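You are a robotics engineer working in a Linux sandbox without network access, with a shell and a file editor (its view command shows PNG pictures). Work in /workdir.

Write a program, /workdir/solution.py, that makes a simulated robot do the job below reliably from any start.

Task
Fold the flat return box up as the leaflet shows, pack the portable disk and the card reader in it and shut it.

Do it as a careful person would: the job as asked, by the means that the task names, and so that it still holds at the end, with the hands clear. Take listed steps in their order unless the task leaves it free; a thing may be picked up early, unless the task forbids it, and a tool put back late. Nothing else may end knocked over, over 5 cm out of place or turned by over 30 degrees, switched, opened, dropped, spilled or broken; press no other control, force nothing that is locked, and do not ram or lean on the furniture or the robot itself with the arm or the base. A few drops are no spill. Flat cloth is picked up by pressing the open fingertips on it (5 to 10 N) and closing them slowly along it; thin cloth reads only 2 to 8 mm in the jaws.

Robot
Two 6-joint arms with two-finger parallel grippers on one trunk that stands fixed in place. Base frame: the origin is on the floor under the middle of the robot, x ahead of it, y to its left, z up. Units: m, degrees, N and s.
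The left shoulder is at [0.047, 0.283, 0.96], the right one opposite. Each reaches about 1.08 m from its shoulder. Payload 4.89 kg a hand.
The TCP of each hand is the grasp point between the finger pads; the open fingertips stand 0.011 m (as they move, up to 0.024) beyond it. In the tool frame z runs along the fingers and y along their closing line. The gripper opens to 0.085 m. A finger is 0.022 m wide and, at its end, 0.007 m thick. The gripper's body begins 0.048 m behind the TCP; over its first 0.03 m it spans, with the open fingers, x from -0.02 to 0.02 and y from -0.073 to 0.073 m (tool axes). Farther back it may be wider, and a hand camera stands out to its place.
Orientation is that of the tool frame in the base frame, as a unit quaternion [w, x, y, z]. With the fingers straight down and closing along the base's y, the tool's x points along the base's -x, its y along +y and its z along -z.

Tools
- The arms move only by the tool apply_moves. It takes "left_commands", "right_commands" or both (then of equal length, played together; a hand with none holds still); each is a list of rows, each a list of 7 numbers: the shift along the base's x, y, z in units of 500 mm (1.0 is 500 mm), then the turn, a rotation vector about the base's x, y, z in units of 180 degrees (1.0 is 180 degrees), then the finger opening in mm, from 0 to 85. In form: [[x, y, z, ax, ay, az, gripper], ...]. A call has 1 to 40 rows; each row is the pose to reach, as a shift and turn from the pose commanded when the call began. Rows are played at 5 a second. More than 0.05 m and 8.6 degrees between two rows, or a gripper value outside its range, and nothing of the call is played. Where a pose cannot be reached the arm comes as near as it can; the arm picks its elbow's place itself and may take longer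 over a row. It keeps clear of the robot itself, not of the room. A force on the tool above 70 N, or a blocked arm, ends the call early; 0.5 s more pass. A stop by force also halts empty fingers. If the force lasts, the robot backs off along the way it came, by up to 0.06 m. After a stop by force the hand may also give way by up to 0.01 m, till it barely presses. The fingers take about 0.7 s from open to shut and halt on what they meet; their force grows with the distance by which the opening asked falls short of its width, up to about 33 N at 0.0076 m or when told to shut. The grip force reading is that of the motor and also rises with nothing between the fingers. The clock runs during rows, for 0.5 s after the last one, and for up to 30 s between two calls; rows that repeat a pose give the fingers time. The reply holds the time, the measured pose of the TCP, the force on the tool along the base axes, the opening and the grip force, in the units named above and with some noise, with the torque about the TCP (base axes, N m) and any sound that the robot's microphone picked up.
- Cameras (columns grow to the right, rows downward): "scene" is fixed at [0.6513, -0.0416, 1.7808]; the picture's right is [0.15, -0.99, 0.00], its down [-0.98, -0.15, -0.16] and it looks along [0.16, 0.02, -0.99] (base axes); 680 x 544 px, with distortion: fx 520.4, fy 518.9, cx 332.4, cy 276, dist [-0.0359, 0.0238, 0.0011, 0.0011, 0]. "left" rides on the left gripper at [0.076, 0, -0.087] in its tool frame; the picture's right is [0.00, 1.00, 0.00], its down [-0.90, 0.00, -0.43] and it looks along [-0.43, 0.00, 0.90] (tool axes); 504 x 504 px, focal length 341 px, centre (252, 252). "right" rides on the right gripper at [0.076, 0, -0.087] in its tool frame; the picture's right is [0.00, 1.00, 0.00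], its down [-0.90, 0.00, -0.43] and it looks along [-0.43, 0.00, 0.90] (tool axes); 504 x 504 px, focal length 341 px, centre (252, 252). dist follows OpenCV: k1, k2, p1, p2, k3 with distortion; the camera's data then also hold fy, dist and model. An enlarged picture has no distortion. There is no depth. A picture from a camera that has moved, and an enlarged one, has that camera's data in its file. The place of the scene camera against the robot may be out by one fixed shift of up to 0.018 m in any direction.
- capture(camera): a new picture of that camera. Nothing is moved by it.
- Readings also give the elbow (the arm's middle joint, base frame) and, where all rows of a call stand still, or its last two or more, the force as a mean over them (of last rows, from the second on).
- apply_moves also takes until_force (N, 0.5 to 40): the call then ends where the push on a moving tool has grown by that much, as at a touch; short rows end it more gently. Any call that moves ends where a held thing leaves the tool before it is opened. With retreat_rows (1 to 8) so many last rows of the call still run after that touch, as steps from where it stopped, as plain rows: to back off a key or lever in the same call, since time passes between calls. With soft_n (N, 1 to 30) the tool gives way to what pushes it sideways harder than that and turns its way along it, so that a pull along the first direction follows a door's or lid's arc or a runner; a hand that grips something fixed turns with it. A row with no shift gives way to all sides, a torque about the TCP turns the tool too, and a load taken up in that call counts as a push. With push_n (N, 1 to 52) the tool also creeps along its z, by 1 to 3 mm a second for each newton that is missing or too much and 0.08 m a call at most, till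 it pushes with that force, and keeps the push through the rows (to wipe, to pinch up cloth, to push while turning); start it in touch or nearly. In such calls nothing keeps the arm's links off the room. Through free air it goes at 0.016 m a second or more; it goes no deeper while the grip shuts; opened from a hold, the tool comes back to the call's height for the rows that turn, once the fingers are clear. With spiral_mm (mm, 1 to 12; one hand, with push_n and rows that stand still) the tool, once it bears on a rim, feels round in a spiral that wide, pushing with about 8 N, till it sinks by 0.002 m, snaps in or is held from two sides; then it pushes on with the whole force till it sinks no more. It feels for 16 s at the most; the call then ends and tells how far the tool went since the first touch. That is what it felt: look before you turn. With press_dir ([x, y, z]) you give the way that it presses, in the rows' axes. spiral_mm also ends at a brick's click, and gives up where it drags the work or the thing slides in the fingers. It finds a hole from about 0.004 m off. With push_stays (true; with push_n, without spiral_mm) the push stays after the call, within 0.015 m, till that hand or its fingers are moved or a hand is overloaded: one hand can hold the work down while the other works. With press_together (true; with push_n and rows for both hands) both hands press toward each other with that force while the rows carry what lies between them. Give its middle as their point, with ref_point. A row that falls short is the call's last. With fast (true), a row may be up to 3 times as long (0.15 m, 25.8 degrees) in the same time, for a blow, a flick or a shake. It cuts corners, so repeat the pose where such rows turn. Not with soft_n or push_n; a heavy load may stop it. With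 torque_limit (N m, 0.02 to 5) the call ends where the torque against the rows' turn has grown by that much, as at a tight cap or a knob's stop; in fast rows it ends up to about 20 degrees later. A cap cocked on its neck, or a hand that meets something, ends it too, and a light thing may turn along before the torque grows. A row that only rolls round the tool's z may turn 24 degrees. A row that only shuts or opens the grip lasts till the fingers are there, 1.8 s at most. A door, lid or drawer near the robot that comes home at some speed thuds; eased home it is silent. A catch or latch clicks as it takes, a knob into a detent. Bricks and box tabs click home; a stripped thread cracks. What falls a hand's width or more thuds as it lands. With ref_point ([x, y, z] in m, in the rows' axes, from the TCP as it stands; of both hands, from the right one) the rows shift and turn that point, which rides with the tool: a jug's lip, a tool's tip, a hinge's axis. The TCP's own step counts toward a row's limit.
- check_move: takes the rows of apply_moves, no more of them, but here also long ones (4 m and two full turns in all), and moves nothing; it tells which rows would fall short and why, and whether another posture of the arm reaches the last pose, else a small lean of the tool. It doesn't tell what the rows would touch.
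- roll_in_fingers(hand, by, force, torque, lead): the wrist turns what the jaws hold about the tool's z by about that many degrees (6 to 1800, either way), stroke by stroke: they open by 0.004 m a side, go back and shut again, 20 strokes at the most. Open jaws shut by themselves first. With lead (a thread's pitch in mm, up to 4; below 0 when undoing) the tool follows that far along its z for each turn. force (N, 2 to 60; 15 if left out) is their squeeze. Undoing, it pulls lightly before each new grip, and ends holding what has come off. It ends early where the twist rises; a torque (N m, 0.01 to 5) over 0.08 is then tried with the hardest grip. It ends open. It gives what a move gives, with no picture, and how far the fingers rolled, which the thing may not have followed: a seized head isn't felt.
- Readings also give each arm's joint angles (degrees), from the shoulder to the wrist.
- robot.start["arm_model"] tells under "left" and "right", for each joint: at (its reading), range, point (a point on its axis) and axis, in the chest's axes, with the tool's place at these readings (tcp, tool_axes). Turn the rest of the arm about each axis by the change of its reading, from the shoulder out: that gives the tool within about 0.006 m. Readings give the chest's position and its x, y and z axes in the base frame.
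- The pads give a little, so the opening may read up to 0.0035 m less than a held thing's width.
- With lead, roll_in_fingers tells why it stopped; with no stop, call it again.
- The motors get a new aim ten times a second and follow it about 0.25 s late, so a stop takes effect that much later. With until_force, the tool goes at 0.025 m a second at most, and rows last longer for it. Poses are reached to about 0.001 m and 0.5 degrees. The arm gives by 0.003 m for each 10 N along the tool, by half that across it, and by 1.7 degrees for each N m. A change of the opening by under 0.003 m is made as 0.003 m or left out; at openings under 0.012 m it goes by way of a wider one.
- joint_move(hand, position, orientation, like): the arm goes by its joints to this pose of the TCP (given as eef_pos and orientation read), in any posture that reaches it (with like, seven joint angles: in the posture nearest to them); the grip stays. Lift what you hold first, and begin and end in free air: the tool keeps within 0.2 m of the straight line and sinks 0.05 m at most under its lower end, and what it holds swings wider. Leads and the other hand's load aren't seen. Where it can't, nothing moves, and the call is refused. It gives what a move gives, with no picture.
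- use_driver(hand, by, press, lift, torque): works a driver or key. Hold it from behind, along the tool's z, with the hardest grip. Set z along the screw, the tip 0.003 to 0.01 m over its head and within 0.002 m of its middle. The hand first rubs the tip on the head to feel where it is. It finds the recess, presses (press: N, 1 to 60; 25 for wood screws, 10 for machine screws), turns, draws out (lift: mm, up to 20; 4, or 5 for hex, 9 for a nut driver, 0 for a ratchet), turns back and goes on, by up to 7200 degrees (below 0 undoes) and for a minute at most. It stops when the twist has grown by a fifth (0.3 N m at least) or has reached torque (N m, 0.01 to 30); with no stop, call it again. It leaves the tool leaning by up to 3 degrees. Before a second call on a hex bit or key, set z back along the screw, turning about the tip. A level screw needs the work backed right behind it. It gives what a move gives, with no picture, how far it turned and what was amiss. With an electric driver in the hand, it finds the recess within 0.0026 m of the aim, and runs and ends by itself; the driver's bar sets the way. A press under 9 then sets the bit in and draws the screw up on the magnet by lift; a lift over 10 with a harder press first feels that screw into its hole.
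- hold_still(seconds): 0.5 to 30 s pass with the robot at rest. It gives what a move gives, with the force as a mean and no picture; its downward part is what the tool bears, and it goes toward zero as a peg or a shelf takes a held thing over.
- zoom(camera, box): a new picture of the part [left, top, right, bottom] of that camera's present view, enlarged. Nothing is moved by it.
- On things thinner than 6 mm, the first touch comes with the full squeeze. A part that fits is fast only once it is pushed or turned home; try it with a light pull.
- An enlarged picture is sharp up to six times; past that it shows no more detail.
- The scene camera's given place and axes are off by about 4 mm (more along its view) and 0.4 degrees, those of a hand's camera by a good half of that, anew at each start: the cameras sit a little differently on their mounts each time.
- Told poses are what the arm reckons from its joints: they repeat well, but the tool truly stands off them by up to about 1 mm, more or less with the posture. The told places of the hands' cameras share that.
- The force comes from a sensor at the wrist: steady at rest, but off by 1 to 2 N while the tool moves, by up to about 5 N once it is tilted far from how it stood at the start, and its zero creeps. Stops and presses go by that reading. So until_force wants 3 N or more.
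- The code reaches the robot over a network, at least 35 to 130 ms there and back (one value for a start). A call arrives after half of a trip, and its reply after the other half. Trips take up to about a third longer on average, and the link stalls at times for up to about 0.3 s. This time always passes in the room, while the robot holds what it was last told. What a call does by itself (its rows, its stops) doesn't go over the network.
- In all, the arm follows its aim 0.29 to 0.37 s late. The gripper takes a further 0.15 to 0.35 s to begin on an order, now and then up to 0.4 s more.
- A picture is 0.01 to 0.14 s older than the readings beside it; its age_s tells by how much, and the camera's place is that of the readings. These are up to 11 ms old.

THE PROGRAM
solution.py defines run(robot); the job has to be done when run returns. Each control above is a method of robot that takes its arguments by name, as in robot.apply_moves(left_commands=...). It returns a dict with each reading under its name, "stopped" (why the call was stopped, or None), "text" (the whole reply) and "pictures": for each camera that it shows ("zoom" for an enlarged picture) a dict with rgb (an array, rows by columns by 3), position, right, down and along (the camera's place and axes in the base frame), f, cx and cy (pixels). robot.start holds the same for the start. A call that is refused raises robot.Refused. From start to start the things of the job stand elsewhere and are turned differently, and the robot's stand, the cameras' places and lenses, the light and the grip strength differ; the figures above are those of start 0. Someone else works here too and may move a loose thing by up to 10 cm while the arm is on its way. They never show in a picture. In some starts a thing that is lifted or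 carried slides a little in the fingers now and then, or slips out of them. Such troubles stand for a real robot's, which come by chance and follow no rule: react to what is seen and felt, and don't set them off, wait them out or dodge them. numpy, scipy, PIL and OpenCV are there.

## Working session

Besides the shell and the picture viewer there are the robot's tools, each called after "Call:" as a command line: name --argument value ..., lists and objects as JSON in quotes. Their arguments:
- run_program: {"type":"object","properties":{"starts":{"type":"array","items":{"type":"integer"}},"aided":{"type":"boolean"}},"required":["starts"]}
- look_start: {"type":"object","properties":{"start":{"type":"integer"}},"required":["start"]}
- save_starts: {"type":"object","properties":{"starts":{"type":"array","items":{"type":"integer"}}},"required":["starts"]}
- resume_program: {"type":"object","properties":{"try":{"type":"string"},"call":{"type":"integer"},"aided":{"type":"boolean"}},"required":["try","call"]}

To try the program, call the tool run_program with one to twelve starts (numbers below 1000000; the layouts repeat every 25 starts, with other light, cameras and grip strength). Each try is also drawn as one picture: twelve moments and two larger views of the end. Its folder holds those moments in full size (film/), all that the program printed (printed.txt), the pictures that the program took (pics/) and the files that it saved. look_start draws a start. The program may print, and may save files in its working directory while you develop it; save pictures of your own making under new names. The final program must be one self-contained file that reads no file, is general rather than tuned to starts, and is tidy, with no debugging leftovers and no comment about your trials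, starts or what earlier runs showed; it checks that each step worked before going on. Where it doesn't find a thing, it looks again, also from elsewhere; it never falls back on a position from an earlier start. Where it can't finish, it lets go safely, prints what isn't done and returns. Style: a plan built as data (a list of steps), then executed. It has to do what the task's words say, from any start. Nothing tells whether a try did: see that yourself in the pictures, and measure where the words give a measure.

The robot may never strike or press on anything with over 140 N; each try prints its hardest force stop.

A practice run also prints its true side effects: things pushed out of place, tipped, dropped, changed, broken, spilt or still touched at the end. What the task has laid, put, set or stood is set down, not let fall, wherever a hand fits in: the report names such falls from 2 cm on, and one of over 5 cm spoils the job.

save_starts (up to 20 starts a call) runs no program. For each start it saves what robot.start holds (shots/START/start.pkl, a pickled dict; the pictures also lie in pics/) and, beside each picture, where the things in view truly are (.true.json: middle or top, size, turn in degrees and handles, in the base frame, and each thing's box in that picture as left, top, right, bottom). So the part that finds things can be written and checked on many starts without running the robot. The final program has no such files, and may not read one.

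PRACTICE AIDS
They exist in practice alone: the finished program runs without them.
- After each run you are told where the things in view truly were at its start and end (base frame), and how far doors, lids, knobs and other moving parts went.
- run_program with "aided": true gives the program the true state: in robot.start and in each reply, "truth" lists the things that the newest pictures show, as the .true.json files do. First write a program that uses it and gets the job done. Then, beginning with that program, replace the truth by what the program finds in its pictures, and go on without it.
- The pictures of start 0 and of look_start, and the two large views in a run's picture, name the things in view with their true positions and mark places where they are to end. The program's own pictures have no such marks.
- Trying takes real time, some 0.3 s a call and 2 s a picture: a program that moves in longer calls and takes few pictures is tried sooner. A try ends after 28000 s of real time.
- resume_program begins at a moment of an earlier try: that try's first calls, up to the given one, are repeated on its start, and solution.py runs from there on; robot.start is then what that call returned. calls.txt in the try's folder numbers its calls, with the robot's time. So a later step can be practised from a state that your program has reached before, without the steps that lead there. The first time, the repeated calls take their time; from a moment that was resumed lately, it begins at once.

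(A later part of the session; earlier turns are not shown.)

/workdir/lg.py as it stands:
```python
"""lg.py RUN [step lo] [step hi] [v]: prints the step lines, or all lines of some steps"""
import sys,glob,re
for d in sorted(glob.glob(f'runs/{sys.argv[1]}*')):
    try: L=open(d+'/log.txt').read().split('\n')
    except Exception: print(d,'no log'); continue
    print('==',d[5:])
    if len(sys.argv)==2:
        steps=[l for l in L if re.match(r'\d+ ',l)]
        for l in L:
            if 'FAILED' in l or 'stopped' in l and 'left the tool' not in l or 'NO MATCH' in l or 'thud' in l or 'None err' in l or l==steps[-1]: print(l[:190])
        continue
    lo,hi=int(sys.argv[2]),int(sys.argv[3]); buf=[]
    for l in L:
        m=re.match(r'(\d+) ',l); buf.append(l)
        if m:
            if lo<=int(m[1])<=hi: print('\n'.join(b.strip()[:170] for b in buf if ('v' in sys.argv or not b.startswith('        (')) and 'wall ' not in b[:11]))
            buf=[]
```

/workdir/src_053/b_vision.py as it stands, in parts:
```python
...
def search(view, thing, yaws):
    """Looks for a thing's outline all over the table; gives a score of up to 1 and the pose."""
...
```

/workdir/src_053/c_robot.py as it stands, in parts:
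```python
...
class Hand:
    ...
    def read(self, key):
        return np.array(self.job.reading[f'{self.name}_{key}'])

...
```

Call:
run_program --starts '[4,25,46,44,47,42,39,27]' --aided true

```text
start 4: the program ran to its end; ended at 666 s after 264 calls; force stops 0; side effects: none; picture: runs/054_start4/film.png
truly, at the start (base frame, m): flat return box middle [0.823, 0.153, 0.741], turned 41.0 degrees; portable disk middle [0.842, -0.132, 0.748], turned -28.0 degrees; flat return box inside top [0.822, 0.154, 0.743], turned 41.0 degrees; card reader middle [1.021, -0.198, 0.748], turned -165.0 degrees; flat return box left lid wing middle [0.608, 0.237, 0.741], turned to 0.0 degrees (shut 90.0, open 0.0); flat return box lid flap middle [0.63, 0.375, 0.741], turned to 0.0 degrees (shut 90.0, open 0.0); flat return box lid middle [0.691, 0.305, 0.741], turned to -0.0 degrees (shut 90.0, open 0.0); flat return box left back ear middle [0.667, 0.153, 0.741], turned to 0.0 degrees (shut 90.0, open 0.0); flat return box back wall middle [0.755, 0.231, 0.741], turned to -0.0 degrees (shut 90.0, open 0.0); flat return box right lid wing middle [0.77, 0.377, 0.741], turned to 0.0 degrees (shut 90.0, open 0.0); flat return box left side middle [0.734, 0.075, 0.741], turned to 0.0 degrees (shut 90.0, open 0.0); flat return box right back ear middle [0.845, 0.307, 0.741], turned to 0.0 degrees (shut 90.0, open 0.0)
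truly, at the end (base frame, m): flat return box middle [0.769, 0.124, 0.741], turned 0.0 degrees; portable disk middle [0.817, 0.128, 0.751], turned -86.0 degrees; flat return box inside top [0.769, 0.125, 0.743], turned 0.0 degrees; card reader middle [0.745, 0.126, 0.751], turned -90.0 degrees; flat return box left back ear middle [0.706, 0.197, 0.768], turned to 89.5 degrees (shut 90.0, open 0.0); flat return box left front ear middle [0.707, 0.05, 0.768], turned to 89.6 degrees (shut 90.0, open 0.0); flat return box wall top middle [0.769, 0.05, 0.795], turned to 86.6 degrees (shut 90.0, open 0.0); flat return box back wall middle [0.769, 0.201, 0.768], turned to 88.3 degrees (shut 90.0, open 0.0); flat return box front wall middle [0.769, 0.047, 0.768], turned to 89.5 degrees (shut 90.0, open 0.0); flat return box inner wall middle [0.769, 0.054, 0.769], turned to 92.6 degrees (shut 90.0, open 0.0); flat return box lid flap middle [0.769, 0.058, 0.772], turned to 87.9 degrees (shut 90.0, open 0.0); flat return box left lid wing middle [0.681, 0.127, 0.774], turned to 88.0 degrees (shut 90.0, open 0.0)
truly, parts that move: flat return box left lid wing turns from 90 (shut) to 0 (open) degrees: 0 at the start, 0 to 166.2 on the way, 88 at the end; flat return box lid flap turns from 90 (shut) to 0 (open) degrees: 0 at the start, 0 to 128.1 on the way, 87.9 at the end; flat return box lid turns from 90 (shut) to 0 (open) degrees: -0 at the start, -0.2 to 92 on the way, 92 at the end; flat return box left back ear turns from 90 (shut) to 0 (open) degrees: 0 at the start, -78.8 to 90.1 on the way, 89.5 at the end; flat return box back wall turns from 90 (shut) to 0 (open) degrees: -0 at the start, -0.9 to 90.5 on the way, 88.3 at the end; flat return box right lid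 wing turns from 90 (shut) to 0 (open) degrees: 0 at the start, 0 to 166.6 on the way, 88 at the end; flat return box left side turns from 90 (shut) to 0 (open) degrees: 0 at the start, 0 to 161.8 on the way, 89.8 at the end; flat return box right back ear turns from 90 (shut) to 0 (open) degrees: 0 at the start, -78.5 to 90.1 on the way, 89.5 at the end
Done.

start 25: the program ran to its end; ended at 720 s after 285 calls; force stops 0; side effects: none; picture: runs/054_start25/film.png
truly, at the start (base frame, m): flat return box middle [0.817, 0.13, 0.741], turned -15.0 degrees; portable disk middle [0.735, -0.142, 0.748], turned -48.0 degrees; flat return box inside top [0.817, 0.131, 0.743], turned -15.0 degrees; card reader middle [0.958, -0.103, 0.748], turned 65.0 degrees; flat return box left lid wing middle [0.765, 0.355, 0.741], turned to 0.0 degrees (shut 90.0, open 0.0); flat return box left back ear middle [0.728, 0.259, 0.741], turned to 0.0 degrees (shut 90.0, open 0.0); flat return box left side middle [0.702, 0.16, 0.741], turned to -0.0 degrees (shut 90.0, open 0.0); flat return box lid middle [0.868, 0.324, 0.741], turned to 0.0 degrees (shut 90.0, open 0.0); flat return box back wall middle [0.843, 0.229, 0.741], turned to -0.0 degrees (shut 90.0, open 0.0); flat return box lid flap middle [0.891, 0.415, 0.741], turned to 0.0 degrees (shut 90.0, open 0.0); flat return box left front ear middle [0.676, 0.06, 0.741], turned to -0.0 degrees (shut 90.0, open 0.0); flat return box right lid wing middle [0.972, 0.3, 0.741], turned to 0.0 degrees (shut 90.0, open 0.0); flat return box inner wall middle [0.775, -0.028, 0.741], turned to -0.0 degrees (shut 90.0, open 0.0); flat return box right back ear middle [0.957, 0.199, 0.741], turned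 to 0.0 degrees (shut 90.0, open 0.0); flat return box wall top middle [0.783, 0.001, 0.741], turned to -0.0 degrees (shut 90.0, open 0.0); flat return box front wall middle [0.79, 0.03, 0.741], turned to -0.0 degrees (shut 90.0, open 0.0)
truly, at the end (base frame, m): flat return box middle [0.768, 0.123, 0.741], turned 0.0 degrees; portable disk middle [0.815, 0.128, 0.751], turned -84.0 degrees; flat return box inside top [0.768, 0.125, 0.743], turned 0.0 degrees; card reader middle [0.743, 0.126, 0.751], turned 90.0 degrees; flat return box left back ear middle [0.706, 0.197, 0.768], turned to 89.6 degrees (shut 90.0, open 0.0); flat return box left front ear middle [0.705, 0.05, 0.768], turned to 89.6 degrees (shut 90.0, open 0.0); flat return box wall top middle [0.767, 0.05, 0.795], turned to 86.1 degrees (shut 90.0, open 0.0); flat return box back wall middle [0.768, 0.2, 0.768], turned to 89.6 degrees (shut 90.0, open 0.0); flat return box front wall middle [0.767, 0.046, 0.768], turned to 89.5 degrees (shut 90.0, open 0.0); flat return box lid flap middle [0.767, 0.057, 0.774], turned to 90.4 degrees (shut 90.0, open 0.0); flat return box inner wall middle [0.767, 0.054, 0.769], turned to 93.1 degrees (shut 90.0, open 0.0); flat return box left lid wing middle [0.68, 0.126, 0.775], turned to 88.0 degrees (shut 90.0, open 0.0)
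truly, parts that move: flat return box left lid wing turns from 90 (shut) to 0 (open) degrees: 0 at the start, 0 to 166.4 on the way, 88 at the end; flat return box left back ear turns from 90 (shut) to 0 (open) degrees: 0 at the start, -78.9 to 90.1 on the way, 89.6 at the end; flat return box left side turns from 90 (shut) to 0 (open) degrees: -0 at the start, -0 to 161.7 on the way, 89.6 at the end; flat return box lid turns from 90 (shut) to 0 (open) degrees: 0 at the start, -0.2 to 89.6 on the way, 89.6 at the end; flat return box back wall turns from 90 (shut) to 0 (open) degrees: -0 at the start, -1 to 90.5 on the way, 89.6 at the end; flat return box lid flap turns from 90 (shut) to 0 (open) degrees: 0 at the start, 0 to 128.1 on the way, 90.4 at the end; flat return box left front ear turns from 90 (shut) to 0 (open) degrees: -0 at the start, -78.8 to 90.1 on the way, 89.6 at the end; flat return box right lid wing turns from 90 (shut) to 0 (open) degrees: 0 at the start, 0 to 166.2 on the way, 87.9 at the end
Could not crease the inner wall: the inner wall did not stay up.
Done.

start 46: the program ran to its end; ended at 735 s after 290 calls; force stops 0; side effects: none; picture: runs/054_start46/film.png
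truly, at the start (base frame, m): flat return box middle [0.804, 0.178, 0.741], turned 1.0 degrees; portable disk middle [0.752, -0.11, 0.748], turned 17.0 degrees; flat return box inside top [0.804, 0.179, 0.743], turned 1.0 degrees; card reader middle [0.994, -0.121, 0.748], turned -47.0 degrees; flat return box left back ear middle [0.685, 0.279, 0.741], turned to 0.0 degrees (shut 90.0, open 0.0); flat return box left lid wing middle [0.694, 0.381, 0.741], turned to 0.0 degrees (shut 90.0, open 0.0); flat return box left side middle [0.686, 0.176, 0.741], turned to -0.0 degrees (shut 90.0, open 0.0); flat return box lid middle [0.802, 0.379, 0.741], turned to 0.0 degrees (shut 90.0, open 0.0); flat return box back wall middle [0.803, 0.281, 0.741], turned to -0.0 degrees (shut 90.0, open 0.0); flat return box left front ear middle [0.687, 0.074, 0.741], turned to -0.0 degrees (shut 90.0, open 0.0); flat return box lid flap middle [0.8, 0.472, 0.741], turned to 0.0 degrees (shut 90.0, open 0.0); flat return box inner wall middle [0.806, 0.015, 0.741], turned to -0.0 degrees (shut 90.0, open 0.0); flat return box wall top middle [0.806, 0.045, 0.741], turned to -0.0 degrees (shut 90.0, open 0.0); flat return box front wall middle [0.805, 0.074, 0.741], turned to -0.0 degrees (shut 90.0, open 0.0); flat return box right lid wing middle [0.909, 0.384, 0.741], turned to 0.0 degrees (shut 90.0, open 0.0)
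truly, at the end (base frame, m): flat return box middle [0.743, 0.124, 0.741], turned 0.0 degrees; portable disk middle [0.79, 0.126, 0.751], turned -87.0 degrees; flat return box inside top [0.743, 0.125, 0.743], turned 0.0 degrees; card reader middle [0.719, 0.126, 0.751], turned -90.0 degrees; flat return box left back ear middle [0.681, 0.197, 0.768], turned to 90.0 degrees (shut 90.0, open 0.0); flat return box left front ear middle [0.68, 0.05, 0.768], turned to 89.6 degrees (shut 90.0, open 0.0); laser pickup middle [0.678, 0.8, 0.745], turned -80.0 degrees; flat return box wall top middle [0.743, 0.05, 0.795], turned to 86.6 degrees (shut 90.0, open 0.0); flat return box back wall middle [0.743, 0.2, 0.768], turned to 90.4 degrees (shut 90.0, open 0.0); flat return box front wall middle [0.743, 0.047, 0.768], turned to 89.5 degrees (shut 90.0, open 0.0); flat return box inner wall middle [0.743, 0.054, 0.769], turned to 92.6 degrees (shut 90.0, open 0.0); flat return box lid flap middle [0.743, 0.057, 0.772], turned to 90.5 degrees (shut 90.0, open 0.0); spindle platter middle [0.778, 0.78, 0.745], turned -90.0 degrees; flat return box left lid wing middle [0.655, 0.125, 0.774], turned to 88.0 degrees (shut 90.0, open 0.0); flat return box left side middle [0.651, 0.124, 0.768], turned to 89.3 degrees (shut 90.0, open 0.0)
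truly, parts that move: flat return box left back ear turns from 90 (shut) to 0 (open) degrees: 0 at the start, -78.9 to 90.1 on the way, 90 at the end; flat return box left lid wing turns from 90 (shut) to 0 (open) degrees: 0 at the start, 0 to 166 on the way, 88 at the end; flat return box left side turns from 90 (shut) to 0 (open) degrees: -0 at the start, -0 to 161.7 on the way, 89.3 at the end; flat return box lid turns from 90 (shut) to 0 (open) degrees: 0 at the start, -0.2 to 89.7 on the way, 89.7 at the end; flat return box back wall turns from 90 (shut) to 0 (open) degrees: -0 at the start, -1 to 90.5 on the way, 90.4 at the end; flat return box left front ear turns from 90 (shut) to 0 (open) degrees: -0 at the start, -78.9 to 90.1 on the way, 89.6 at the end; flat return box lid flap turns from 90 (shut) to 0 (open) degrees: 0 at the start, 0 to 131.7 on the way, 90.5 at the end; flat return box inner wall turns from 90 (shut) to 0 (open) degrees: -0 at the start, -0.2 to 124.8 on the way, 92.6 at the end
Could not pack the card reader: the right hand was stopped in row 12 (right hand): the held thing left the tool; the comm.
Done.

start 44: the program ran to its end; ended at 700 s after 278 calls; force stops 0; side effects: none; picture: runs/054_start44/film.png
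truly, at the start (base frame, m): flat return box middle [0.755, 0.198, 0.741], turned 22.0 degrees; portable disk middle [0.752, -0.058, 0.748], turned 84.0 degrees; flat return box inside top [0.755, 0.199, 0.743], turned 22.0 degrees; card reader middle [0.96, -0.058, 0.748], turned -71.0 degrees; flat return box left lid wing middle [0.58, 0.348, 0.741], turned to 0.0 degrees (shut 90.0, open 0.0); flat return box left back ear middle [0.608, 0.25, 0.741], turned to 0.0 degrees (shut 90.0, open 0.0); flat return box lid middle [0.681, 0.385, 0.741], turned to -0.0 degrees (shut 90.0, open 0.0); flat return box lid flap middle [0.647, 0.472, 0.741], turned to 0.0 degrees (shut 90.0, open 0.0); flat return box back wall middle [0.717, 0.294, 0.741], turned to -0.0 degrees (shut 90.0, open 0.0); flat return box left side middle [0.645, 0.154, 0.741], turned to 0.0 degrees (shut 90.0, open 0.0); flat return box right lid wing middle [0.78, 0.427, 0.741], turned to 0.0 degrees (shut 90.0, open 0.0); flat return box right back ear middle [0.827, 0.336, 0.741], turned to 0.0 degrees (shut 90.0, open 0.0); flat return box left front ear middle [0.683, 0.059, 0.741], turned to -0.0 degrees (shut 90.0, open 0.0); flat return box right side middle [0.865, 0.241, 0.741], turned to -0.0 degrees (shut 90.0, open 0.0); flat return box front wall middle [0.793, 0.102, 0.741], turned to -0.0 degrees (shut 90.0, open 0.0); flat return box wall top middle [0.804, 0.074, 0.741], turned to -0.0 degrees (shut 90.0, open 0.0)
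truly, at the end (base frame, m): flat return box middle [0.743, 0.123, 0.741], turned 0.0 degrees; portable disk middle [0.791, 0.126, 0.751], turned -86.0 degrees; flat return box inside top [0.743, 0.125, 0.743], turned 0.0 degrees; card reader middle [0.719, 0.126, 0.751], turned -90.0 degrees; laser pickup middle [0.678, 0.75, 0.745], turned -80.0 degrees; flat return box left back ear middle [0.68, 0.197, 0.768], turned to 89.6 degrees (shut 90.0, open 0.0); flat return box left front ear middle [0.681, 0.05, 0.768], turned to 89.6 degrees (shut 90.0, open 0.0); spindle platter middle [0.778, 0.73, 0.745], turned -90.0 degrees; flat return box wall top middle [0.743, 0.05, 0.795], turned to 86.7 degrees (shut 90.0, open 0.0); flat return box back wall middle [0.743, 0.201, 0.768], turned to 88.8 degrees (shut 90.0, open 0.0); flat return box front wall middle [0.743, 0.046, 0.768], turned to 89.5 degrees (shut 90.0, open 0.0); flat return box inner wall middle [0.743, 0.054, 0.769], turned to 92.6 degrees (shut 90.0, open 0.0); flat return box lid flap middle [0.743, 0.058, 0.772], turned to 88.8 degrees (shut 90.0, open 0.0); flat return box left lid wing middle [0.655, 0.126, 0.774], turned to 87.9 degrees (shut 90.0, open 0.0); flat return box left side middle [0.651, 0.123, 0.768], turned to 89.2 degrees (shut 90.0, open 0.0)
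truly, parts that move: flat return box left lid wing turns from 90 (shut) to 0 (open) degrees: 0 at the start, 0 to 166.4 on the way, 87.9 at the end; flat return box left back ear turns from 90 (shut) to 0 (open) degrees: 0 at the start, -78.8 to 90.1 on the way, 89.6 at the end; flat return box lid turns from 90 (shut) to 0 (open) degrees: -0 at the start, -0.2 to 91.2 on the way, 91.2 at the end; flat return box lid flap turns from 90 (shut) to 0 (open) degrees: 0 at the start, 0 to 127.3 on the way, 88.8 at the end; flat return box back wall turns from 90 (shut) to 0 (open) degrees: -0 at the start, -1.3 to 90.5 on the way, 88.8 at the end; flat return box left side turns from 90 (shut) to 0 (open) degrees: 0 at the start, 0 to 161.8 on the way, 89.2 at the end; flat return box right lid wing turns from 90 (shut) to 0 (open) degrees: 0 at the start, 0 to 167.4 on the way, 87.9 at the end; flat return box right back ear turns from 90 (shut) to 0 (open) degrees: 0 at the start, -78 to 90.1 on the way, 89.6 at the end
Done.

start 47: the program ran to its end; ended at 861 s after 348 calls; force stops 0; side effects: none; picture: runs/054_start47/film.png
truly, at the start (base frame, m): flat return box middle [0.774, 0.243, 0.741], turned -14.0 degrees; portable disk middle [0.795, -0.149, 0.748], turned 13.0 degrees; flat return box inside top [0.774, 0.245, 0.743], turned -14.0 degrees; card reader middle [0.816, -0.012, 0.748], turned 162.0 degrees; flat return box left side middle [0.659, 0.271, 0.741], turned to -0.0 degrees (shut 90.0, open 0.0); flat return box left back ear middle [0.684, 0.371, 0.741], turned to 0.0 degrees (shut 90.0, open 0.0); flat return box left front ear middle [0.635, 0.172, 0.741], turned to -0.0 degrees (shut 90.0, open 0.0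); flat return box back wall middle [0.798, 0.344, 0.741], turned to -0.0 degrees (shut 90.0, open 0.0); flat return box left lid wing middle [0.718, 0.468, 0.741], turned to 0.0 degrees (shut 90.0, open 0.0); flat return box front wall middle [0.75, 0.143, 0.741], turned to -0.0 degrees (shut 90.0, open 0.0); flat return box wall top middle [0.742, 0.114, 0.741], turned to -0.0 degrees (shut 90.0, open 0.0); flat return box lid middle [0.822, 0.439, 0.741], turned to 0.0 degrees (shut 90.0, open 0.0); flat return box inner wall middle [0.735, 0.086, 0.741], turned to 0.0 degrees (shut 90.0, open 0.0); flat return box right side middle [0.889, 0.216, 0.741], turned to -0.0 degrees (shut 90.0, open 0.0); flat return box right back ear middle [0.913, 0.315, 0.741], turned to 0.0 degrees (shut 90.0, open 0.0); flat return box right front ear middle [0.864, 0.116, 0.741], turned to -0.0 degrees (shut 90.0, open 0.0)
truly, at the end (base frame, m): flat return box middle [0.767, 0.123, 0.741], turned 0.0 degrees; portable disk middle [0.814, 0.129, 0.751], turned -84.0 degrees; flat return box inside top [0.766, 0.125, 0.743], turned 0.0 degrees; card reader middle [0.747, 0.125, 0.751], turned 90.0 degrees; flat return box left back ear middle [0.704, 0.196, 0.768], turned to 89.5 degrees (shut 90.0, open 0.0); flat return box left front ear middle [0.704, 0.049, 0.768], turned to 89.6 degrees (shut 90.0, open 0.0); flat return box wall top middle [0.767, 0.049, 0.795], turned to 85.9 degrees (shut 90.0, open 0.0); laser pickup middle [0.728, 0.8, 0.745], turned -80.0 degrees; flat return box back wall middle [0.766, 0.2, 0.768], turned to 88.3 degrees (shut 90.0, open 0.0); flat return box front wall middle [0.767, 0.046, 0.768], turned to 89.5 degrees (shut 90.0, open 0.0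); flat return box inner wall middle [0.767, 0.053, 0.769], turned to 93.3 degrees (shut 90.0, open 0.0); flat return box lid flap middle [0.767, 0.057, 0.773], turned to 88.3 degrees (shut 90.0, open 0.0); flat return box left lid wing middle [0.679, 0.126, 0.774], turned to 88.0 degrees (shut 90.0, open 0.0)
truly, parts that move: flat return box left side turns from 90 (shut) to 0 (open) degrees: -0 at the start, -0 to 161.8 on the way, 89.5 at the end; flat return box left back ear turns from 90 (shut) to 0 (open) degrees: 0 at the start, -78.8 to 90.1 on the way, 89.5 at the end; flat return box left front ear turns from 90 (shut) to 0 (open) degrees: -0 at the start, -78.8 to 90.1 on the way, 89.6 at the end; flat return box back wall turns from 90 (shut) to 0 (open) degrees: -0 at the start, -0.9 to 90.5 on the way, 88.3 at the end; flat return box left lid wing turns from 90 (shut) to 0 (open) degrees: 0 at the start, 0 to 166.2 on the way, 88 at the end; flat return box front wall turns from 90 (shut) to 0 (open) degrees: -0 at the start, -0 to 90.6 on the way, 89.5 at the end; flat return box wall top turns from 90 (shut) to 0 (open) degrees: -0 at the start, -0 to 87.7 on the way, 85.9 at the end; flat return box lid turns from 90 (shut) to 0 (open) degrees: 0 at the start, -0.3 to 91.6 on the way, 91.6 at the end
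Could not pack the portable disk: the portable disk slipped out.
Could not pack the card reader: the card reader slipped out.
Done.

start 42: the program ran to its end; ended at 683 s after 269 calls; force stops 0; side effects: none; picture: runs/054_start42/film.png
truly, at the start (base frame, m): flat return box middle [0.792, 0.181, 0.741], turned 36.0 degrees; portable disk middle [0.799, -0.16, 0.748], turned -38.0 degrees; flat return box inside top [0.791, 0.182, 0.743], turned 36.0 degrees; card reader middle [0.961, -0.164, 0.748], turned 97.0 degrees; flat return box lid middle [0.673, 0.343, 0.741], turned to -0.0 degrees (shut 90.0, open 0.0); flat return box left lid wing middle [0.585, 0.282, 0.741], turned to 0.0 degrees (shut 90.0, open 0.0); flat return box lid flap middle [0.618, 0.419, 0.741], turned to 0.0 degrees (shut 90.0, open 0.0); flat return box back wall middle [0.731, 0.264, 0.741], turned to -0.0 degrees (shut 90.0, open 0.0); flat return box left back ear middle [0.636, 0.194, 0.741], turned to 0.0 degrees (shut 90.0, open 0.0); flat return box right lid wing middle [0.758, 0.409, 0.741], turned to 0.0 degrees (shut 90.0, open 0.0); flat return box right back ear middle [0.827, 0.333, 0.741], turned to 0.0 degrees (shut 90.0, open 0.0); flat return box left side middle [0.697, 0.111, 0.741], turned to 0.0 degrees (shut 90.0, open 0.0); flat return box right side middle [0.887, 0.25, 0.741], turned to -0.0 degrees (shut 90.0, open 0.0); flat return box front wall middle [0.853, 0.097, 0.741], turned to -0.0 degrees (shut 90.0, open 0.0); flat return box left front ear middle [0.757, 0.028, 0.741], turned to -0.0 degrees (shut 90.0, open 0.0); flat return box wall top middle [0.871, 0.073, 0.741], turned to -0.0 degrees (shut 90.0,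 open 0.0)
truly, at the end (base frame, m): flat return box middle [0.768, 0.124, 0.741], turned 0.0 degrees; portable disk middle [0.816, 0.128, 0.751], turned -84.0 degrees; flat return box inside top [0.768, 0.125, 0.743], turned 0.0 degrees; card reader middle [0.743, 0.126, 0.751], turned 90.0 degrees; laser pickup middle [0.728, 0.75, 0.745], turned -80.0 degrees; flat return box left back ear middle [0.706, 0.197, 0.768], turned to 89.5 degrees (shut 90.0, open 0.0); flat return box left front ear middle [0.706, 0.05, 0.768], turned to 89.6 degrees (shut 90.0, open 0.0); flat return box wall top middle [0.768, 0.05, 0.795], turned to 86.6 degrees (shut 90.0, open 0.0); flat return box back wall middle [0.768, 0.201, 0.768], turned to 88.8 degrees (shut 90.0, open 0.0); spindle platter middle [0.828, 0.73, 0.745], turned -90.0 degrees; flat return box front wall middle [0.768, 0.047, 0.768], turned to 89.5 degrees (shut 90.0, open 0.0); flat return box inner wall middle [0.768, 0.054, 0.769], turned to 92.6 degrees (shut 90.0, open 0.0); flat return box lid flap middle [0.768, 0.058, 0.773], turned to 89.0 degrees (shut 90.0, open 0.0); flat return box left lid wing middle [0.681, 0.126, 0.775], turned to 87.9 degrees (shut 90.0, open 0.0)
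truly, parts that move: flat return box lid turns from 90 (shut) to 0 (open) degrees: -0 at the start, -0.2 to 90.9 on the way, 90.9 at the end; flat return box left lid wing turns from 90 (shut) to 0 (open) degrees: 0 at the start, 0 to 165.2 on the way, 87.9 at the end; flat return box lid flap turns from 90 (shut) to 0 (open) degrees: 0 at the start, 0 to 129.1 on the way, 89 at the end; flat return box back wall turns from 90 (shut) to 0 (open) degrees: -0 at the start, -1.1 to 90.5 on the way, 88.8 at the end; flat return box left back ear turns from 90 (shut) to 0 (open) degrees: 0 at the start, -78.9 to 90.1 on the way, 89.5 at the end; flat return box right lid wing turns from 90 (shut) to 0 (open) degrees: 0 at the start, 0 to 167.7 on the way, 88.1 at the end; flat return box right back ear turns from 90 (shut) to 0 (open) degrees: 0 at the start, -78.3 to 90.1 on the way, 89.5 at the end; flat return box left side turns from 90 (shut) to 0 (open) degrees: 0 at the start, 0 to 161.5 on the way, 89.2 at the end
Done.

start 39: the program ran to its end; ended at 714 s after 269 calls; force stops 0; side effects: none; picture: runs/054_start39/film.png
truly, at the start (base frame, m): flat return box middle [0.762, 0.154, 0.741], turned -165.0 degrees; portable disk middle [0.688, -0.199, 0.748], turned -72.0 degrees; flat return box inside top [0.762, 0.152, 0.743], turned -165.0 degrees; card reader middle [0.89, -0.234, 0.748], turned 159.0 degrees; flat return box right front ear middle [0.621, 0.221, 0.741], turned to -0.0 degrees (shut 90.0, open 0.0); flat return box wall top middle [0.726, 0.282, 0.741], turned to -0.0 degrees (shut 90.0, open 0.0); flat return box front wall middle [0.734, 0.253, 0.741], turned to -0.0 degrees (shut 90.0, open 0.0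); flat return box right side middle [0.648, 0.122, 0.741], turned to 0.0 degrees (shut 90.0, open 0.0); flat return box inner wall middle [0.719, 0.311, 0.741], turned to -0.0 degrees (shut 90.0, open 0.0); flat return box right back ear middle [0.675, 0.024, 0.741], turned to 0.0 degrees (shut 90.0, open 0.0); flat return box left front ear middle [0.848, 0.284, 0.741], turned to -0.0 degrees (shut 90.0, open 0.0); flat return box back wall middle [0.789, 0.054, 0.741], turned to -0.0 degrees (shut 90.0, open 0.0); flat return box left side middle [0.876, 0.185, 0.741], turned to -0.0 degrees (shut 90.0, open 0.0); flat return box right lid wing middle [0.713, -0.072, 0.741], turned to 0.0 degrees (shut 90.0, open 0.0); flat return box lid flap middle [0.84, -0.13, 0.741], turned to 0.0 degrees (shut 90.0, open 0.0); flat return box left back ear middle [0.903, 0.087, 0.741], turned to 0.0 degrees (shut 90.0, open 0.0)
truly, at the end (base frame, m): flat return box middle [0.746, 0.123, 0.741], turned 0.0 degrees; portable disk middle [0.794, 0.125, 0.751], turned -89.0 degrees; flat return box inside top [0.746, 0.125, 0.743], turned 0.0 degrees; card reader middle [0.723, 0.127, 0.751], turned -90.0 degrees; laser pickup middle [0.678, 0.7, 0.745], turned -80.0 degrees; spindle platter middle [0.778, 0.68, 0.745], turned -90.0 degrees; flat return box left back ear middle [0.684, 0.197, 0.768], turned to 89.9 degrees (shut 90.0, open 0.0); flat return box left front ear middle [0.683, 0.05, 0.768], turned to 89.6 degrees (shut 90.0, open 0.0); flat return box wall top middle [0.746, 0.05, 0.795], turned to 84.8 degrees (shut 90.0, open 0.0); flat return box back wall middle [0.746, 0.2, 0.768], turned to 90.4 degrees (shut 90.0, open 0.0); flat return box front wall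 middle [0.746, 0.047, 0.768], turned to 89.5 degrees (shut 90.0, open 0.0); flat return box inner wall middle [0.746, 0.054, 0.769], turned to 94.4 degrees (shut 90.0, open 0.0); flat return box lid flap middle [0.746, 0.057, 0.772], turned to 90.4 degrees (shut 90.0, open 0.0); flat return box left lid wing middle [0.658, 0.125, 0.774], turned to 88.0 degrees (shut 90.0, open 0.0); flat return box left side middle [0.654, 0.124, 0.768], turned to 89.3 degrees (shut 90.0, open 0.0)
truly, parts that move: flat return box right front ear turns from 90 (shut) to 0 (open) degrees: -0 at the start, -78.8 to 90.8 on the way, 89.6 at the end; flat return box wall top turns from 90 (shut) to 0 (open) degrees: -0 at the start, -0 to 86 on the way, 84.8 at the end; flat return box front wall turns from 90 (shut) to 0 (open) degrees: -0 at the start, -0 to 90.5 on the way, 89.5 at the end; flat return box right side turns from 90 (shut) to 0 (open) degrees: 0 at the start, 0 to 161.7 on the way, 89.2 at the end; flat return box inner wall turns from 90 (shut) to 0 (open) degrees: -0 at the start, -0.4 to 126.7 on the way, 94.4 at the end; flat return box right back ear turns from 90 (shut) to 0 (open) degrees: 0 at the start, -78.8 to 90.1 on the way, 89.9 at the end; flat return box left front ear turns from 90 (shut) to 0 (open) degrees: -0 at the start, -78.9 to 90.1 on the way, 89.6 at the end; flat return box back wall turns from 90 (shut) to 0 (open) degrees: -0 at the start, -1.2 to 90.5 on the way, 90.4 at the end
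Done.

start 27: the program ran to its end; ended at 661 s after 261 calls; force stops 0; side effects: none; picture: runs/054_start27/film.png
truly, at the start (base frame, m): flat return box middle [0.764, 0.176, 0.741], turned -10.0 degrees; portable disk middle [0.844, -0.197, 0.748], turned -48.0 degrees; flat return box inside top [0.765, 0.178, 0.743], turned -10.0 degrees; card reader middle [0.714, -0.075, 0.748], turned -108.0 degrees; flat return box left side middle [0.648, 0.196, 0.741], turned to -0.0 degrees (shut 90.0, open 0.0); flat return box left back ear middle [0.665, 0.297, 0.741], turned to 0.0 degrees (shut 90.0, open 0.0); flat return box left front ear middle [0.631, 0.095, 0.741], turned to -0.0 degrees (shut 90.0, open 0.0); flat return box left lid wing middle [0.693, 0.396, 0.741], turned to 0.0 degrees (shut 90.0, open 0.0); flat return box back wall middle [0.782, 0.278, 0.741], turned to -0.0 degrees (shut 90.0, open 0.0); flat return box front wall middle [0.747, 0.074, 0.741], turned to -0.0 degrees (shut 90.0, open 0.0); flat return box wall top middle [0.742, 0.045, 0.741], turned to -0.0 degrees (shut 90.0, open 0.0); flat return box inner wall middle [0.737, 0.016, 0.741], turned to -0.0 degrees (shut 90.0, open 0.0); flat return box lid middle [0.799, 0.374, 0.741], turned to 0.0 degrees (shut 90.0, open 0.0)
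truly, at the end (base frame, m): flat return box middle [0.744, 0.124, 0.741], turned 0.0 degrees; portable disk middle [0.792, 0.127, 0.751], turned -84.0 degrees; flat return box inside top [0.744, 0.125, 0.743], turned 0.0 degrees; card reader middle [0.719, 0.126, 0.751], turned 90.0 degrees; laser pickup middle [0.678, 0.75, 0.745], turned -80.0 degrees; flat return box left back ear middle [0.681, 0.197, 0.768], turned to 89.6 degrees (shut 90.0, open 0.0); flat return box left front ear middle [0.681, 0.05, 0.768], turned to 89.6 degrees (shut 90.0, open 0.0); spindle platter middle [0.778, 0.73, 0.745], turned -90.0 degrees; flat return box wall top middle [0.744, 0.05, 0.795], turned to 86.3 degrees (shut 90.0, open 0.0); flat return box back wall middle [0.744, 0.201, 0.768], turned to 89.3 degrees (shut 90.0, open 0.0); flat return box front wall middle [0.744, 0.047, 0.768], turned to 89.5 degrees (shut 90.0, open 0.0); flat return box inner wall middle [0.744, 0.054, 0.769], turned to 92.9 degrees (shut 90.0, open 0.0); flat return box lid flap middle [0.744, 0.058, 0.772], turned to 89.3 degrees (shut 90.0, open 0.0); flat return box left lid wing middle [0.656, 0.126, 0.774], turned to 88.0 degrees (shut 90.0, open 0.0); flat return box left side middle [0.652, 0.124, 0.768], turned to 89.7 degrees (shut 90.0, open 0.0)
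truly, parts that move: flat return box left side turns from 90 (shut) to 0 (open) degrees: -0 at the start, -0 to 161.8 on the way, 89.7 at the end; flat return box left back ear turns from 90 (shut) to 0 (open) degrees: 0 at the start, -78.9 to 90.1 on the way, 89.6 at the end; flat return box left front ear turns from 90 (shut) to 0 (open) degrees: -0 at the start, -78.8 to 90.1 on the way, 89.6 at the end; flat return box left lid wing turns from 90 (shut) to 0 (open) degrees: 0 at the start, 0 to 166.5 on the way, 88 at the end; flat return box back wall turns from 90 (shut) to 0 (open) degrees: -0 at the start, -1.1 to 90.5 on the way, 89.3 at the end; flat return box front wall turns from 90 (shut) to 0 (open) degrees: -0 at the start, -0 to 90.6 on the way, 89.5 at the end; flat return box wall top turns from 90 (shut) to 0 (open) degrees: -0 at the start, -0 to 88 on the way, 86.3 at the end; flat return box inner wall turns from 90 (shut) to 0 (open) degrees: -0 at the start, -0.1 to 125.2 on the way, 92.9 at the end
Done.
```

```bash
cd /workdir && grep -H "^layout\|DROP\|FAILED" runs/054*/log.txt | cut -c10-200; python3 lg.py 054_start46 17 17 | cut -c1-150; python3 lg.py 054_start47 15 17 | cut -c1-150;  python3 lg.py 054_start25 8 8 v | cut -c1-170
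```

```text
start25/log.txt:layout 5 
start25/log.txt:8 crease the inner wall FAILED [112] Trouble('the inner wall did not stay up') line [928, 22]
start27/log.txt:layout 4 {}
start39/log.txt:layout 18 
start4/log.txt:layout 4 {}
start42/log.txt:layout 18 
start44/log.txt:layout 12 
start46/log.txt:layout 24 
start46/log.txt:17 pack the card reader FAILED [244] Trouble('the right hand was stopped in row 12 (right hand): the held thing left the tool; the comm') line [1425, 1373, 1590]
start47/log.txt:layout 19 {'DROPS': [-90, None, -45]}
start47/log.txt:   DROP at [ 23.4 -87.2  73.6]
start47/log.txt:15 pack the portable disk FAILED [231] Trouble('the portable disk slipped out') line [1425, 1374, 22]
start47/log.txt:   DROP at [ -9.5 -43.1  74.7]
start47/log.txt:17 pack the card reader FAILED [309] Trouble('the card reader slipped out') line [1425, 1374, 22]
== 054_start46
[231] seen card reader [ 994.3 -120.8  -47.3] err [ 0.3  0.2 -0.3]
[237] seen card reader [ 973.7 -140.7  -46.8] err [-0.3  0.3  0.2]
[243] stopped: stopped in row 12 (right hand): the held thing left the tool; the commanded pose is now the measured one
17 pack the card reader FAILED [244] Trouble('the right hand was stopped in row 12 (right hand): the held thing left the tool; the comm') line [1425, 
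[248] match l bw 26 f 61 lw 88 lid 0 rw 88 [742.  122.8  -0.2] err [-0.4 -1.8  0.1] | bw 27 fw 90 iw 92 lbe 88 llw 87 ls 89 lf 65 rbe 88 rlw 88 rs 89 
[251] seen card reader [945.5 -74.8 -78.9] err [0.5 0.2 0.1]
[253] seen card reader [945.5 -74.9 -79. ] err [ 0.5  0.1 -0. ]
[259] seen card reader [916.4 -80.3 -78.8] err [ 0.4 -0.3  0.2]
[270] match r bw 25 f 61 lw 87 lid 0 rw 88 [742.1 123.6  -0.4] err [-0.3 -1.  -0. ] | bw 27 fw 90 iw 92 lbe 88 lfe 90 llw 87 ls 89 lf 65 rbe 88 rfe 90
[270] seen card reader [717. 130. -90.] err [-1.  3.  0.] in box [-25.2   6.2   0. ]
17  the card reader [270] 673s room 203 err [-0.3 -1.  -0. ] | bw 27 fw 90 iw 92 lbe 88 lfe 90 llw 87 ls 89 lf 65 rbe 88 rfe 90 rs 89 wt 87
== 054_start47
[224] seen portable disk [ 795.2 -149.1   13.6] err [ 0.2 -0.1  0.6]
DROP at [ 23.4 -87.2  73.6]
15 pack the portable disk FAILED [231] Trouble('the portable disk slipped out') line [1425, 1374, 22]
[235] match l bw 25 f 61 lw 87 lid 1 rw 88 [766.6 123.7   0.1] err [-1.2 -0.1  0.1] | bw 26 fw 90 iw 93 lbe 88 llw 87 ls 89 lf 64 rbe 88 rlw 88 rs 89 
[238] seen portable disk None err
[243] seen portable disk None err
[247] seen portable disk None err
[260] match l bw 25 f 59 lw 87 lid 1 rw 88 [767.  123.9   0.1] err [-0.8  0.1  0.1] | bw 26 fw 90 iw 93 lbe 88 llw 87 ls 89 lf 64 rbe 88 rlw 88 rs 89 
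[266] match l bw 25 f 59 lw 87 lid 1 rw 88 [764.6 212.2   0.3] err [-0.8 -0.2 -0.1] | bw 26 fw 90 iw 93 lbe 88 llw 87 ls 90 lf 64 rbe 88 rlw 88 rs 89 
[272] seen portable disk [789.9  50.  -58.6] err [-0.1 -1.   0.4]
[284] match l bw 24 f 58 lw 87 lid 2 rw 88 [764.5 212.5   0.3] err [-0.9  0.1 -0.1] | bw 26 fw 90 iw 93 lbe 88 llw 87 ls 90 lf 64 rbe 88 rlw 88 rs 89 
[291] match l bw 25 f 59 lw 87 lid 1 rw 88 [764.8 123.    0.3] err [-0.8  0.   0.2] | bw 26 fw 90 iw 93 lbe 88 llw 87 ls 90 lf 64 rbe 88 rlw 88 rs 89 
[294] match r bw 23 f 59 lw 87 lid 1 rw 88 [765.4 122.4   0.1] err [-0.2 -0.6 -0. ] | bw 26 fw 90 iw 93 lbe 88 lfe 90 llw 87 ls 90 lf 64 rbe 88 rs 89 
[294] seen portable disk [789. 127. -90.] err [ 3.  0. -1.] in box [23.6  4.5  0. ]
15 he portable disk [294] 718s room 91 err [-0.2 -0.6 -0. ] | bw 26 fw 90 iw 93 lbe 88 lfe 90 llw 87 ls 90 lf 64 rbe 88 rs 89 wt 86
[300] match r bw 23 f 59 lw 87 lid 0 rw 88 [765.2 122.3   0.1] err [-0.4 -0.7 -0. ] | bw 26 fw 90 iw 93 lbe 88 lfe 90 llw 87 ls 90 lf 64 rbe 88 rs 89 
[300] seen portable disk [813. 130. -85.] err [ 0.  1. -1.] in box [47.9  7.6  0. ]
16  beside the disk [300] 732s room 186 err [-0.4 -0.7 -0. ] | bw 26 fw 90 iw 93 lbe 88 lfe 90 llw 87 ls 90 lf 64 rbe 88 rs 89 wt 86
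[302] seen card reader [800.5 -60.5 -17.7] err [ 0.5 -0.5  0.3]
DROP at [ -9.5 -43.1  74.7]
17 pack the card reader FAILED [309] Trouble('the card reader slipped out') line [1425, 1374, 22]
[313] match l bw 24 f 58 lw 87 lid 1 rw 88 [764.8 123.1   0.3] err [-0.8  0.1  0.2] | bw 26 fw 90 iw 93 lbe 88 llw 87 ls 90 lf 64 rbe 88 rlw 88 rs 89 
[316] seen card reader [744. 103. -90.] err [-3.  5.  0.] in box [-20.9 -20.    0. ]
[318] seen card reader [747.  97. -90.] err [ 0. -1.  0.] in box [-17.9 -26.    0. ]
[320] match r bw 23 f 58 lw 87 lid 1 rw 88 [765.3 122.    0.1] err [-0.3 -1.  -0. ] | bw 26 fw 90 iw 93 lbe 88 lfe 90 llw 87 ls 90 lf 64 rbe 88 rs 89 
[320] seen card reader [747.  97. -85.] err [ 0. -1.  5.] in box [-18.4 -25.    0. ]
[328] match r bw 23 f 58 lw 87 lid 1 rw 88 [765.3 122.3   0.1] err [-0.3 -0.7 -0. ] | bw 26 fw 90 iw 93 lbe 88 lfe 90 llw 87 ls 90 lf 64 rbe 88 rs 89 
[328] seen card reader [744. 127. -90.] err [-2.  2.  0.] in box [-21.3   4.8   0. ]
17  the card reader [328] 800s room 177 err [-0.3 -0.7 -0. ] | bw 26 fw 90 iw 93 lbe 88 lfe 90 llw 87 ls 90 lf 64 rbe 88 rs 89 wt 86
== 054_start25
(96) ease_off r [ -2.2 -41.2  29.6] F [2.1 0.2 0.1] gap 0.0
(97) travel r [ -88.  -299.8  190.4] F [ 0.3  0.2 -0.1] gap 0.0
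(98) travel l [  -0.  -100.3   10.8] F [ 0.9 -2.1  0.5] gap 0.0
(99) press l [  -0.5 -100.5    5.9] F [-6.3 -2.  26.7] gap 0.0
(100) travel r [ -11.  -159.4  188.6] F [0.1 0.  0.3] gap 0.0
[101] match r ls 87 rs 85 [769.7 225.7  -0.5] err [-0.2  0.4  0.2] | lbe 88 lfe 88 ls 86 rbe 88 rfe 87 rs 85
(102) travel r [   0.4 -203.3    4.2] F [0.5 0.4 0.4] gap 0.0
(103) touch r [   0.2 -202.7   -1.6] F [-0.3 -0.4  2.7] gap 0.0
(104) pry r [  -0.4 -202.9   -0.1] F [ 0.3  0.3 -0. ] gap 0.0
(105) pry r [  -0.1 -198.9    0.2] F [ 0.3 -2.9  0.2] gap 0.0
(106) pry r [   0.1 -198.7    0.1] F [ -2.  -13.9   1.2] gap 0.0
(107) pry r [  -0.6 -182.3   30.9] F [-0.1 -0.  -0.4] gap 0.0
(108) pry r [   0.3 -203.     2.3] F [0.2 0.2 0.1] gap 0.0
(109) sweep r [  -0.  -137.4   45.5] F [ 0.2 -0.3 -0.3] gap 0.0
(110) sweep r [   0.4 -164.1   74.1] F [0.2 0.3 0. ] gap 0.0
(111) travel r [ -12.8 -158.4  190.2] F [ 0.2  0.1 -0.2] gap 0.0
inner wall 0..22
[112] match r iw 10 ls 86 rs 86 [771.3 226.3  -0.7] err [ 0.8  0.6 -0.1] | lbe 88 lfe 88 ls 86 rbe 88 rfe 87 rs 85
8 crease the inner wall FAILED [112] Trouble('the inner wall did not stay up') line [928, 22]
(113) travel r [-205.2 -488.6  229.6] F [0.6 0.2 0. ] gap 0.0
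(114) ease_off l [  -1.2 -101.4   37.6] F [ 1.1 -1.6  0.1] gap 0.0
(115) travel l [-214.6  270.4  230.5] F [-0.1 -0.3  0.5] gap 0.0
(116) travel l [ -0.2  60.2 189. ] F [ 0.6 -0.2  0.3] gap 0.0
[117] match l iw 4 ls 87 rs 85 [770.9 226.9  -0.7] err [ 0.3  1.1 -0.1] | lbe 88 lfe 88 ls 86 rbe 88 rfe 87 rs 85
(118) travel l [  0.4 -99.7  10.8] F [ 1.1 -1.2  0.5] gap 0.0
(119) press l [  0.4 -99.6   5.9] F [-6.1 -2.3 27. ] gap 0.0
(120) travel r [ -12.8 -158.8  190.6] F [0.2 0.4 0.4] gap 0.0
[121] match r iw 2 ls 87 rs 85 [770.6 226.   -0.5] err [-0.1  0.2  0.1] | lbe 88 lfe 88 ls 86 rbe 88 rfe 87 rs 85
(122) travel r [   0.5 -203.4    4.2] F [-0.   0.4  0.3] gap 0.0
(123) touch r [   0.5 -203.    -1.7] F [-0.2 -0.1  1.5] gap 0.0 touch
(124) pry r [  -0.2 -203.1   -1. ] F [0.3 0.4 0.5] gap 0.0
(125) pry r [   0.2 -198.9   -1.7] F [ 0.3 -2.2  0.2] gap 0.0
(126) pry r [   0.3 -198.7   -1.6] F [ -3.1 -15.5   2.4] gap 0.0
(127) pry r [   0.6 -187.8   31.2] F [ -1.6 -13.8   4.8] gap 0.0
(128) pry r [   0.2 -204.     2.4] F [0.4 0.6 0.2] gap 0.0
(129) sweep r [   0.6 -139.5   44.7] F [ 0.3 -3.2 -0.3] gap 0.0
(130) sweep r [   0.5 -164.3   73.8] F [-0.1  0.6 -0.3] gap 0.0
(131) travel r [ -12.7 -159.3  190.1] F [ 0.5  0.2 -0.5] gap 0.0
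inner wall 44..48
[132] match r iw 44 ls 86 rs 86 [772.  227.   -0.8] err [ 0.8  0.7 -0.2] | iw 43 lbe 88 lfe 88 ls 86 rbe 88 rfe 87 rs 85 wt 3
8 e the inner wall [132] 346s room 27 err [ 0.8  0.7 -0.2] | iw 43 lbe 88 lfe 88 ls 86 rbe 88 rfe 87 rs 85 wt 3
```

```bash
cd /workdir && cat > t4.py <<'EOF'
import glob,re,sys,numpy as np,collections
R=collections.defaultdict(list)
for d in sorted(sum((glob.glob(f'runs/{a}*') for a in sys.argv[1:]),[])):
    L=open(d+'/log.txt').read().split('\n'); cur=[]
    def P(l):
        m=re.search(r'\[(.*?)\] F \[(.*?)\]',l); return np.array(m[1].split(),float),np.array(m[2].split(),float)
    for i,l in enumerate(L):
        if ') touch' in l and ') pry' in L[i+1]:
            j=i+1
            while ') pry' in L[j]: j+=1
            k=j
            while not re.match(r'\d+ ',L[k]): k+=1
            p,f=P(l); pl,fl=P(L[j-3]); pa,fa=P(L[j-2])
            R[int(L[k].split()[0])].append(f"{d[10:]}:{'' if l.endswith('touch') else 'NO'} z{pl[2]:.1f} {np.hypot(*fl[:2]):.0f}/{fl[2]:.0f}>{np.hypot(*fa[:2]):.0f}/{fa[2]:.0f}{' FAIL' if 'FAILED' in L[k] else ''}".replace('art',''))
for k in sorted(R): print(k,' | '.join(R[k]))
EOF
python3 t4.py 054 049
```

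```text
1 t25: z0.1 13/2>15/4 | t27: z0.2 14/5>14/5 | t39: z0.3 12/4>13/4 | t4: z0.6 15/4>15/5 | t42: z-0.5 14/4>13/5 | t44: z0.6 13/4>11/2 | t46: z0.3 14/6>16/7 | t47:NO z0.0 13/4>15/6 | t25: z0.0 14/4>16/6 | t27: z0.0 13/2>15/6 | t39: z0.0 13/1>14/4 | t4: z1.1 13/3>13/4 | t42: z-0.2 15/4>13/5 | t44: z0.0 13/4>13/4 | t46: z0.2 16/5>15/6 | t47:NO z0.7 15/5>14/5
3 t25: z1.7 15/-1>12/4 | t27: z1.2 15/0>10/3 | t39:NO z0.2 13/3>15/6 | t4: z1.4 15/-0>12/3 | t42: z0.8 14/-0>11/4 | t44: z1.6 13/-0>10/2 | t46: z1.4 13/1>10/4 | t47: z1.0 13/0>11/4 | t25: z1.6 16/0>13/4 | t27: z1.2 14/1>11/4 | t39:NO z0.0 13/3>15/6 | t4: z1.2 16/-1>14/4 | t42: z2.1 14/-0>10/3 | t44: z2.2 14/-0>10/2 | t46: z1.0 13/1>11/4 | t47: z0.9 15/-0>11/3
8 t25:NO z0.4 17/3>13/5 | t27: z0.5 15/2>13/5 | t39: z1.0 16/3>16/7 | t4: z0.8 16/2>14/6 | t42: z-0.2 16/2>15/7 | t44: z1.1 14/3>14/6 | t46: z0.0 15/2>14/5 | t47: z-0.3 15/3>16/6 | t25:NO z0.1 14/1>0/-0 FAIL | t25: z-1.6 16/2>14/5 | t27: z0.5 15/2>15/6 | t39: z0.6 16/2>16/7 | t4: z0.4 14/2>14/5 | t42: z-0.4 16/2>13/6 | t44: z0.3 14/1>14/6 | t46: z0.1 17/2>16/6 | t47: z-0.2 18/2>16/8
11 t27: z0.0 16/0>14/6 | t39: z0.0 16/1>15/6 | t42: z1.0 18/0>15/7 | t44: z0.2 17/0>15/6 | t46: z0.2 16/1>14/6 | t47: z0.0 15/0>14/7 | t25: z0.3 16/-0>15/7 | t27: z0.0 15/1>13/6 | t39: z0.2 16/0>15/6 | t4: z0.2 15/-0>14/6 | t42: z0.4 16/0>15/7 | t44: z0.5 16/0>15/6 | t46: z0.1 15/1>14/6 | t47: z0.7 16/-0>14/6
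12 t27: z0.3 17/5>18/7 | t39: z-0.1 18/5>18/6 | t42:NO z0.5 16/4>16/6 | t44: z-0.1 16/3>18/7 | t46: z-0.2 17/4>16/7 | t47:NO z0.3 15/3>16/5 | t25:NO z0.0 16/5>17/6 | t27: z0.0 17/5>17/7 | t39: z0.0 19/6>19/7 | t4:NO z1.0 17/4>16/6 | t42:NO z0.3 17/4>16/6 | t44: z-0.1 17/5>18/7 | t46: z-0.2 17/2>19/8 | t47:NO z0.3 15/5>15/5
13 t27: z1.9 17/-0>13/5 | t39: z2.2 18/0>13/5 | t42: z2.5 17/-0>12/5 | t44: z2.2 18/-0>12/4 | t46: z1.9 17/1>12/4 | t47: z1.7 17/0>12/4 | t25: z1.8 16/0>12/4 | t27: z2.3 17/0>13/4 | t39: z2.1 18/-0>12/5 | t4: z1.9 15/-0>11/4 | t42: z2.8 18/0>13/5 | t44: z1.6 18/0>13/5 | t46: z2.5 16/1>12/4 | t47: z2.2 18/0>13/5
```

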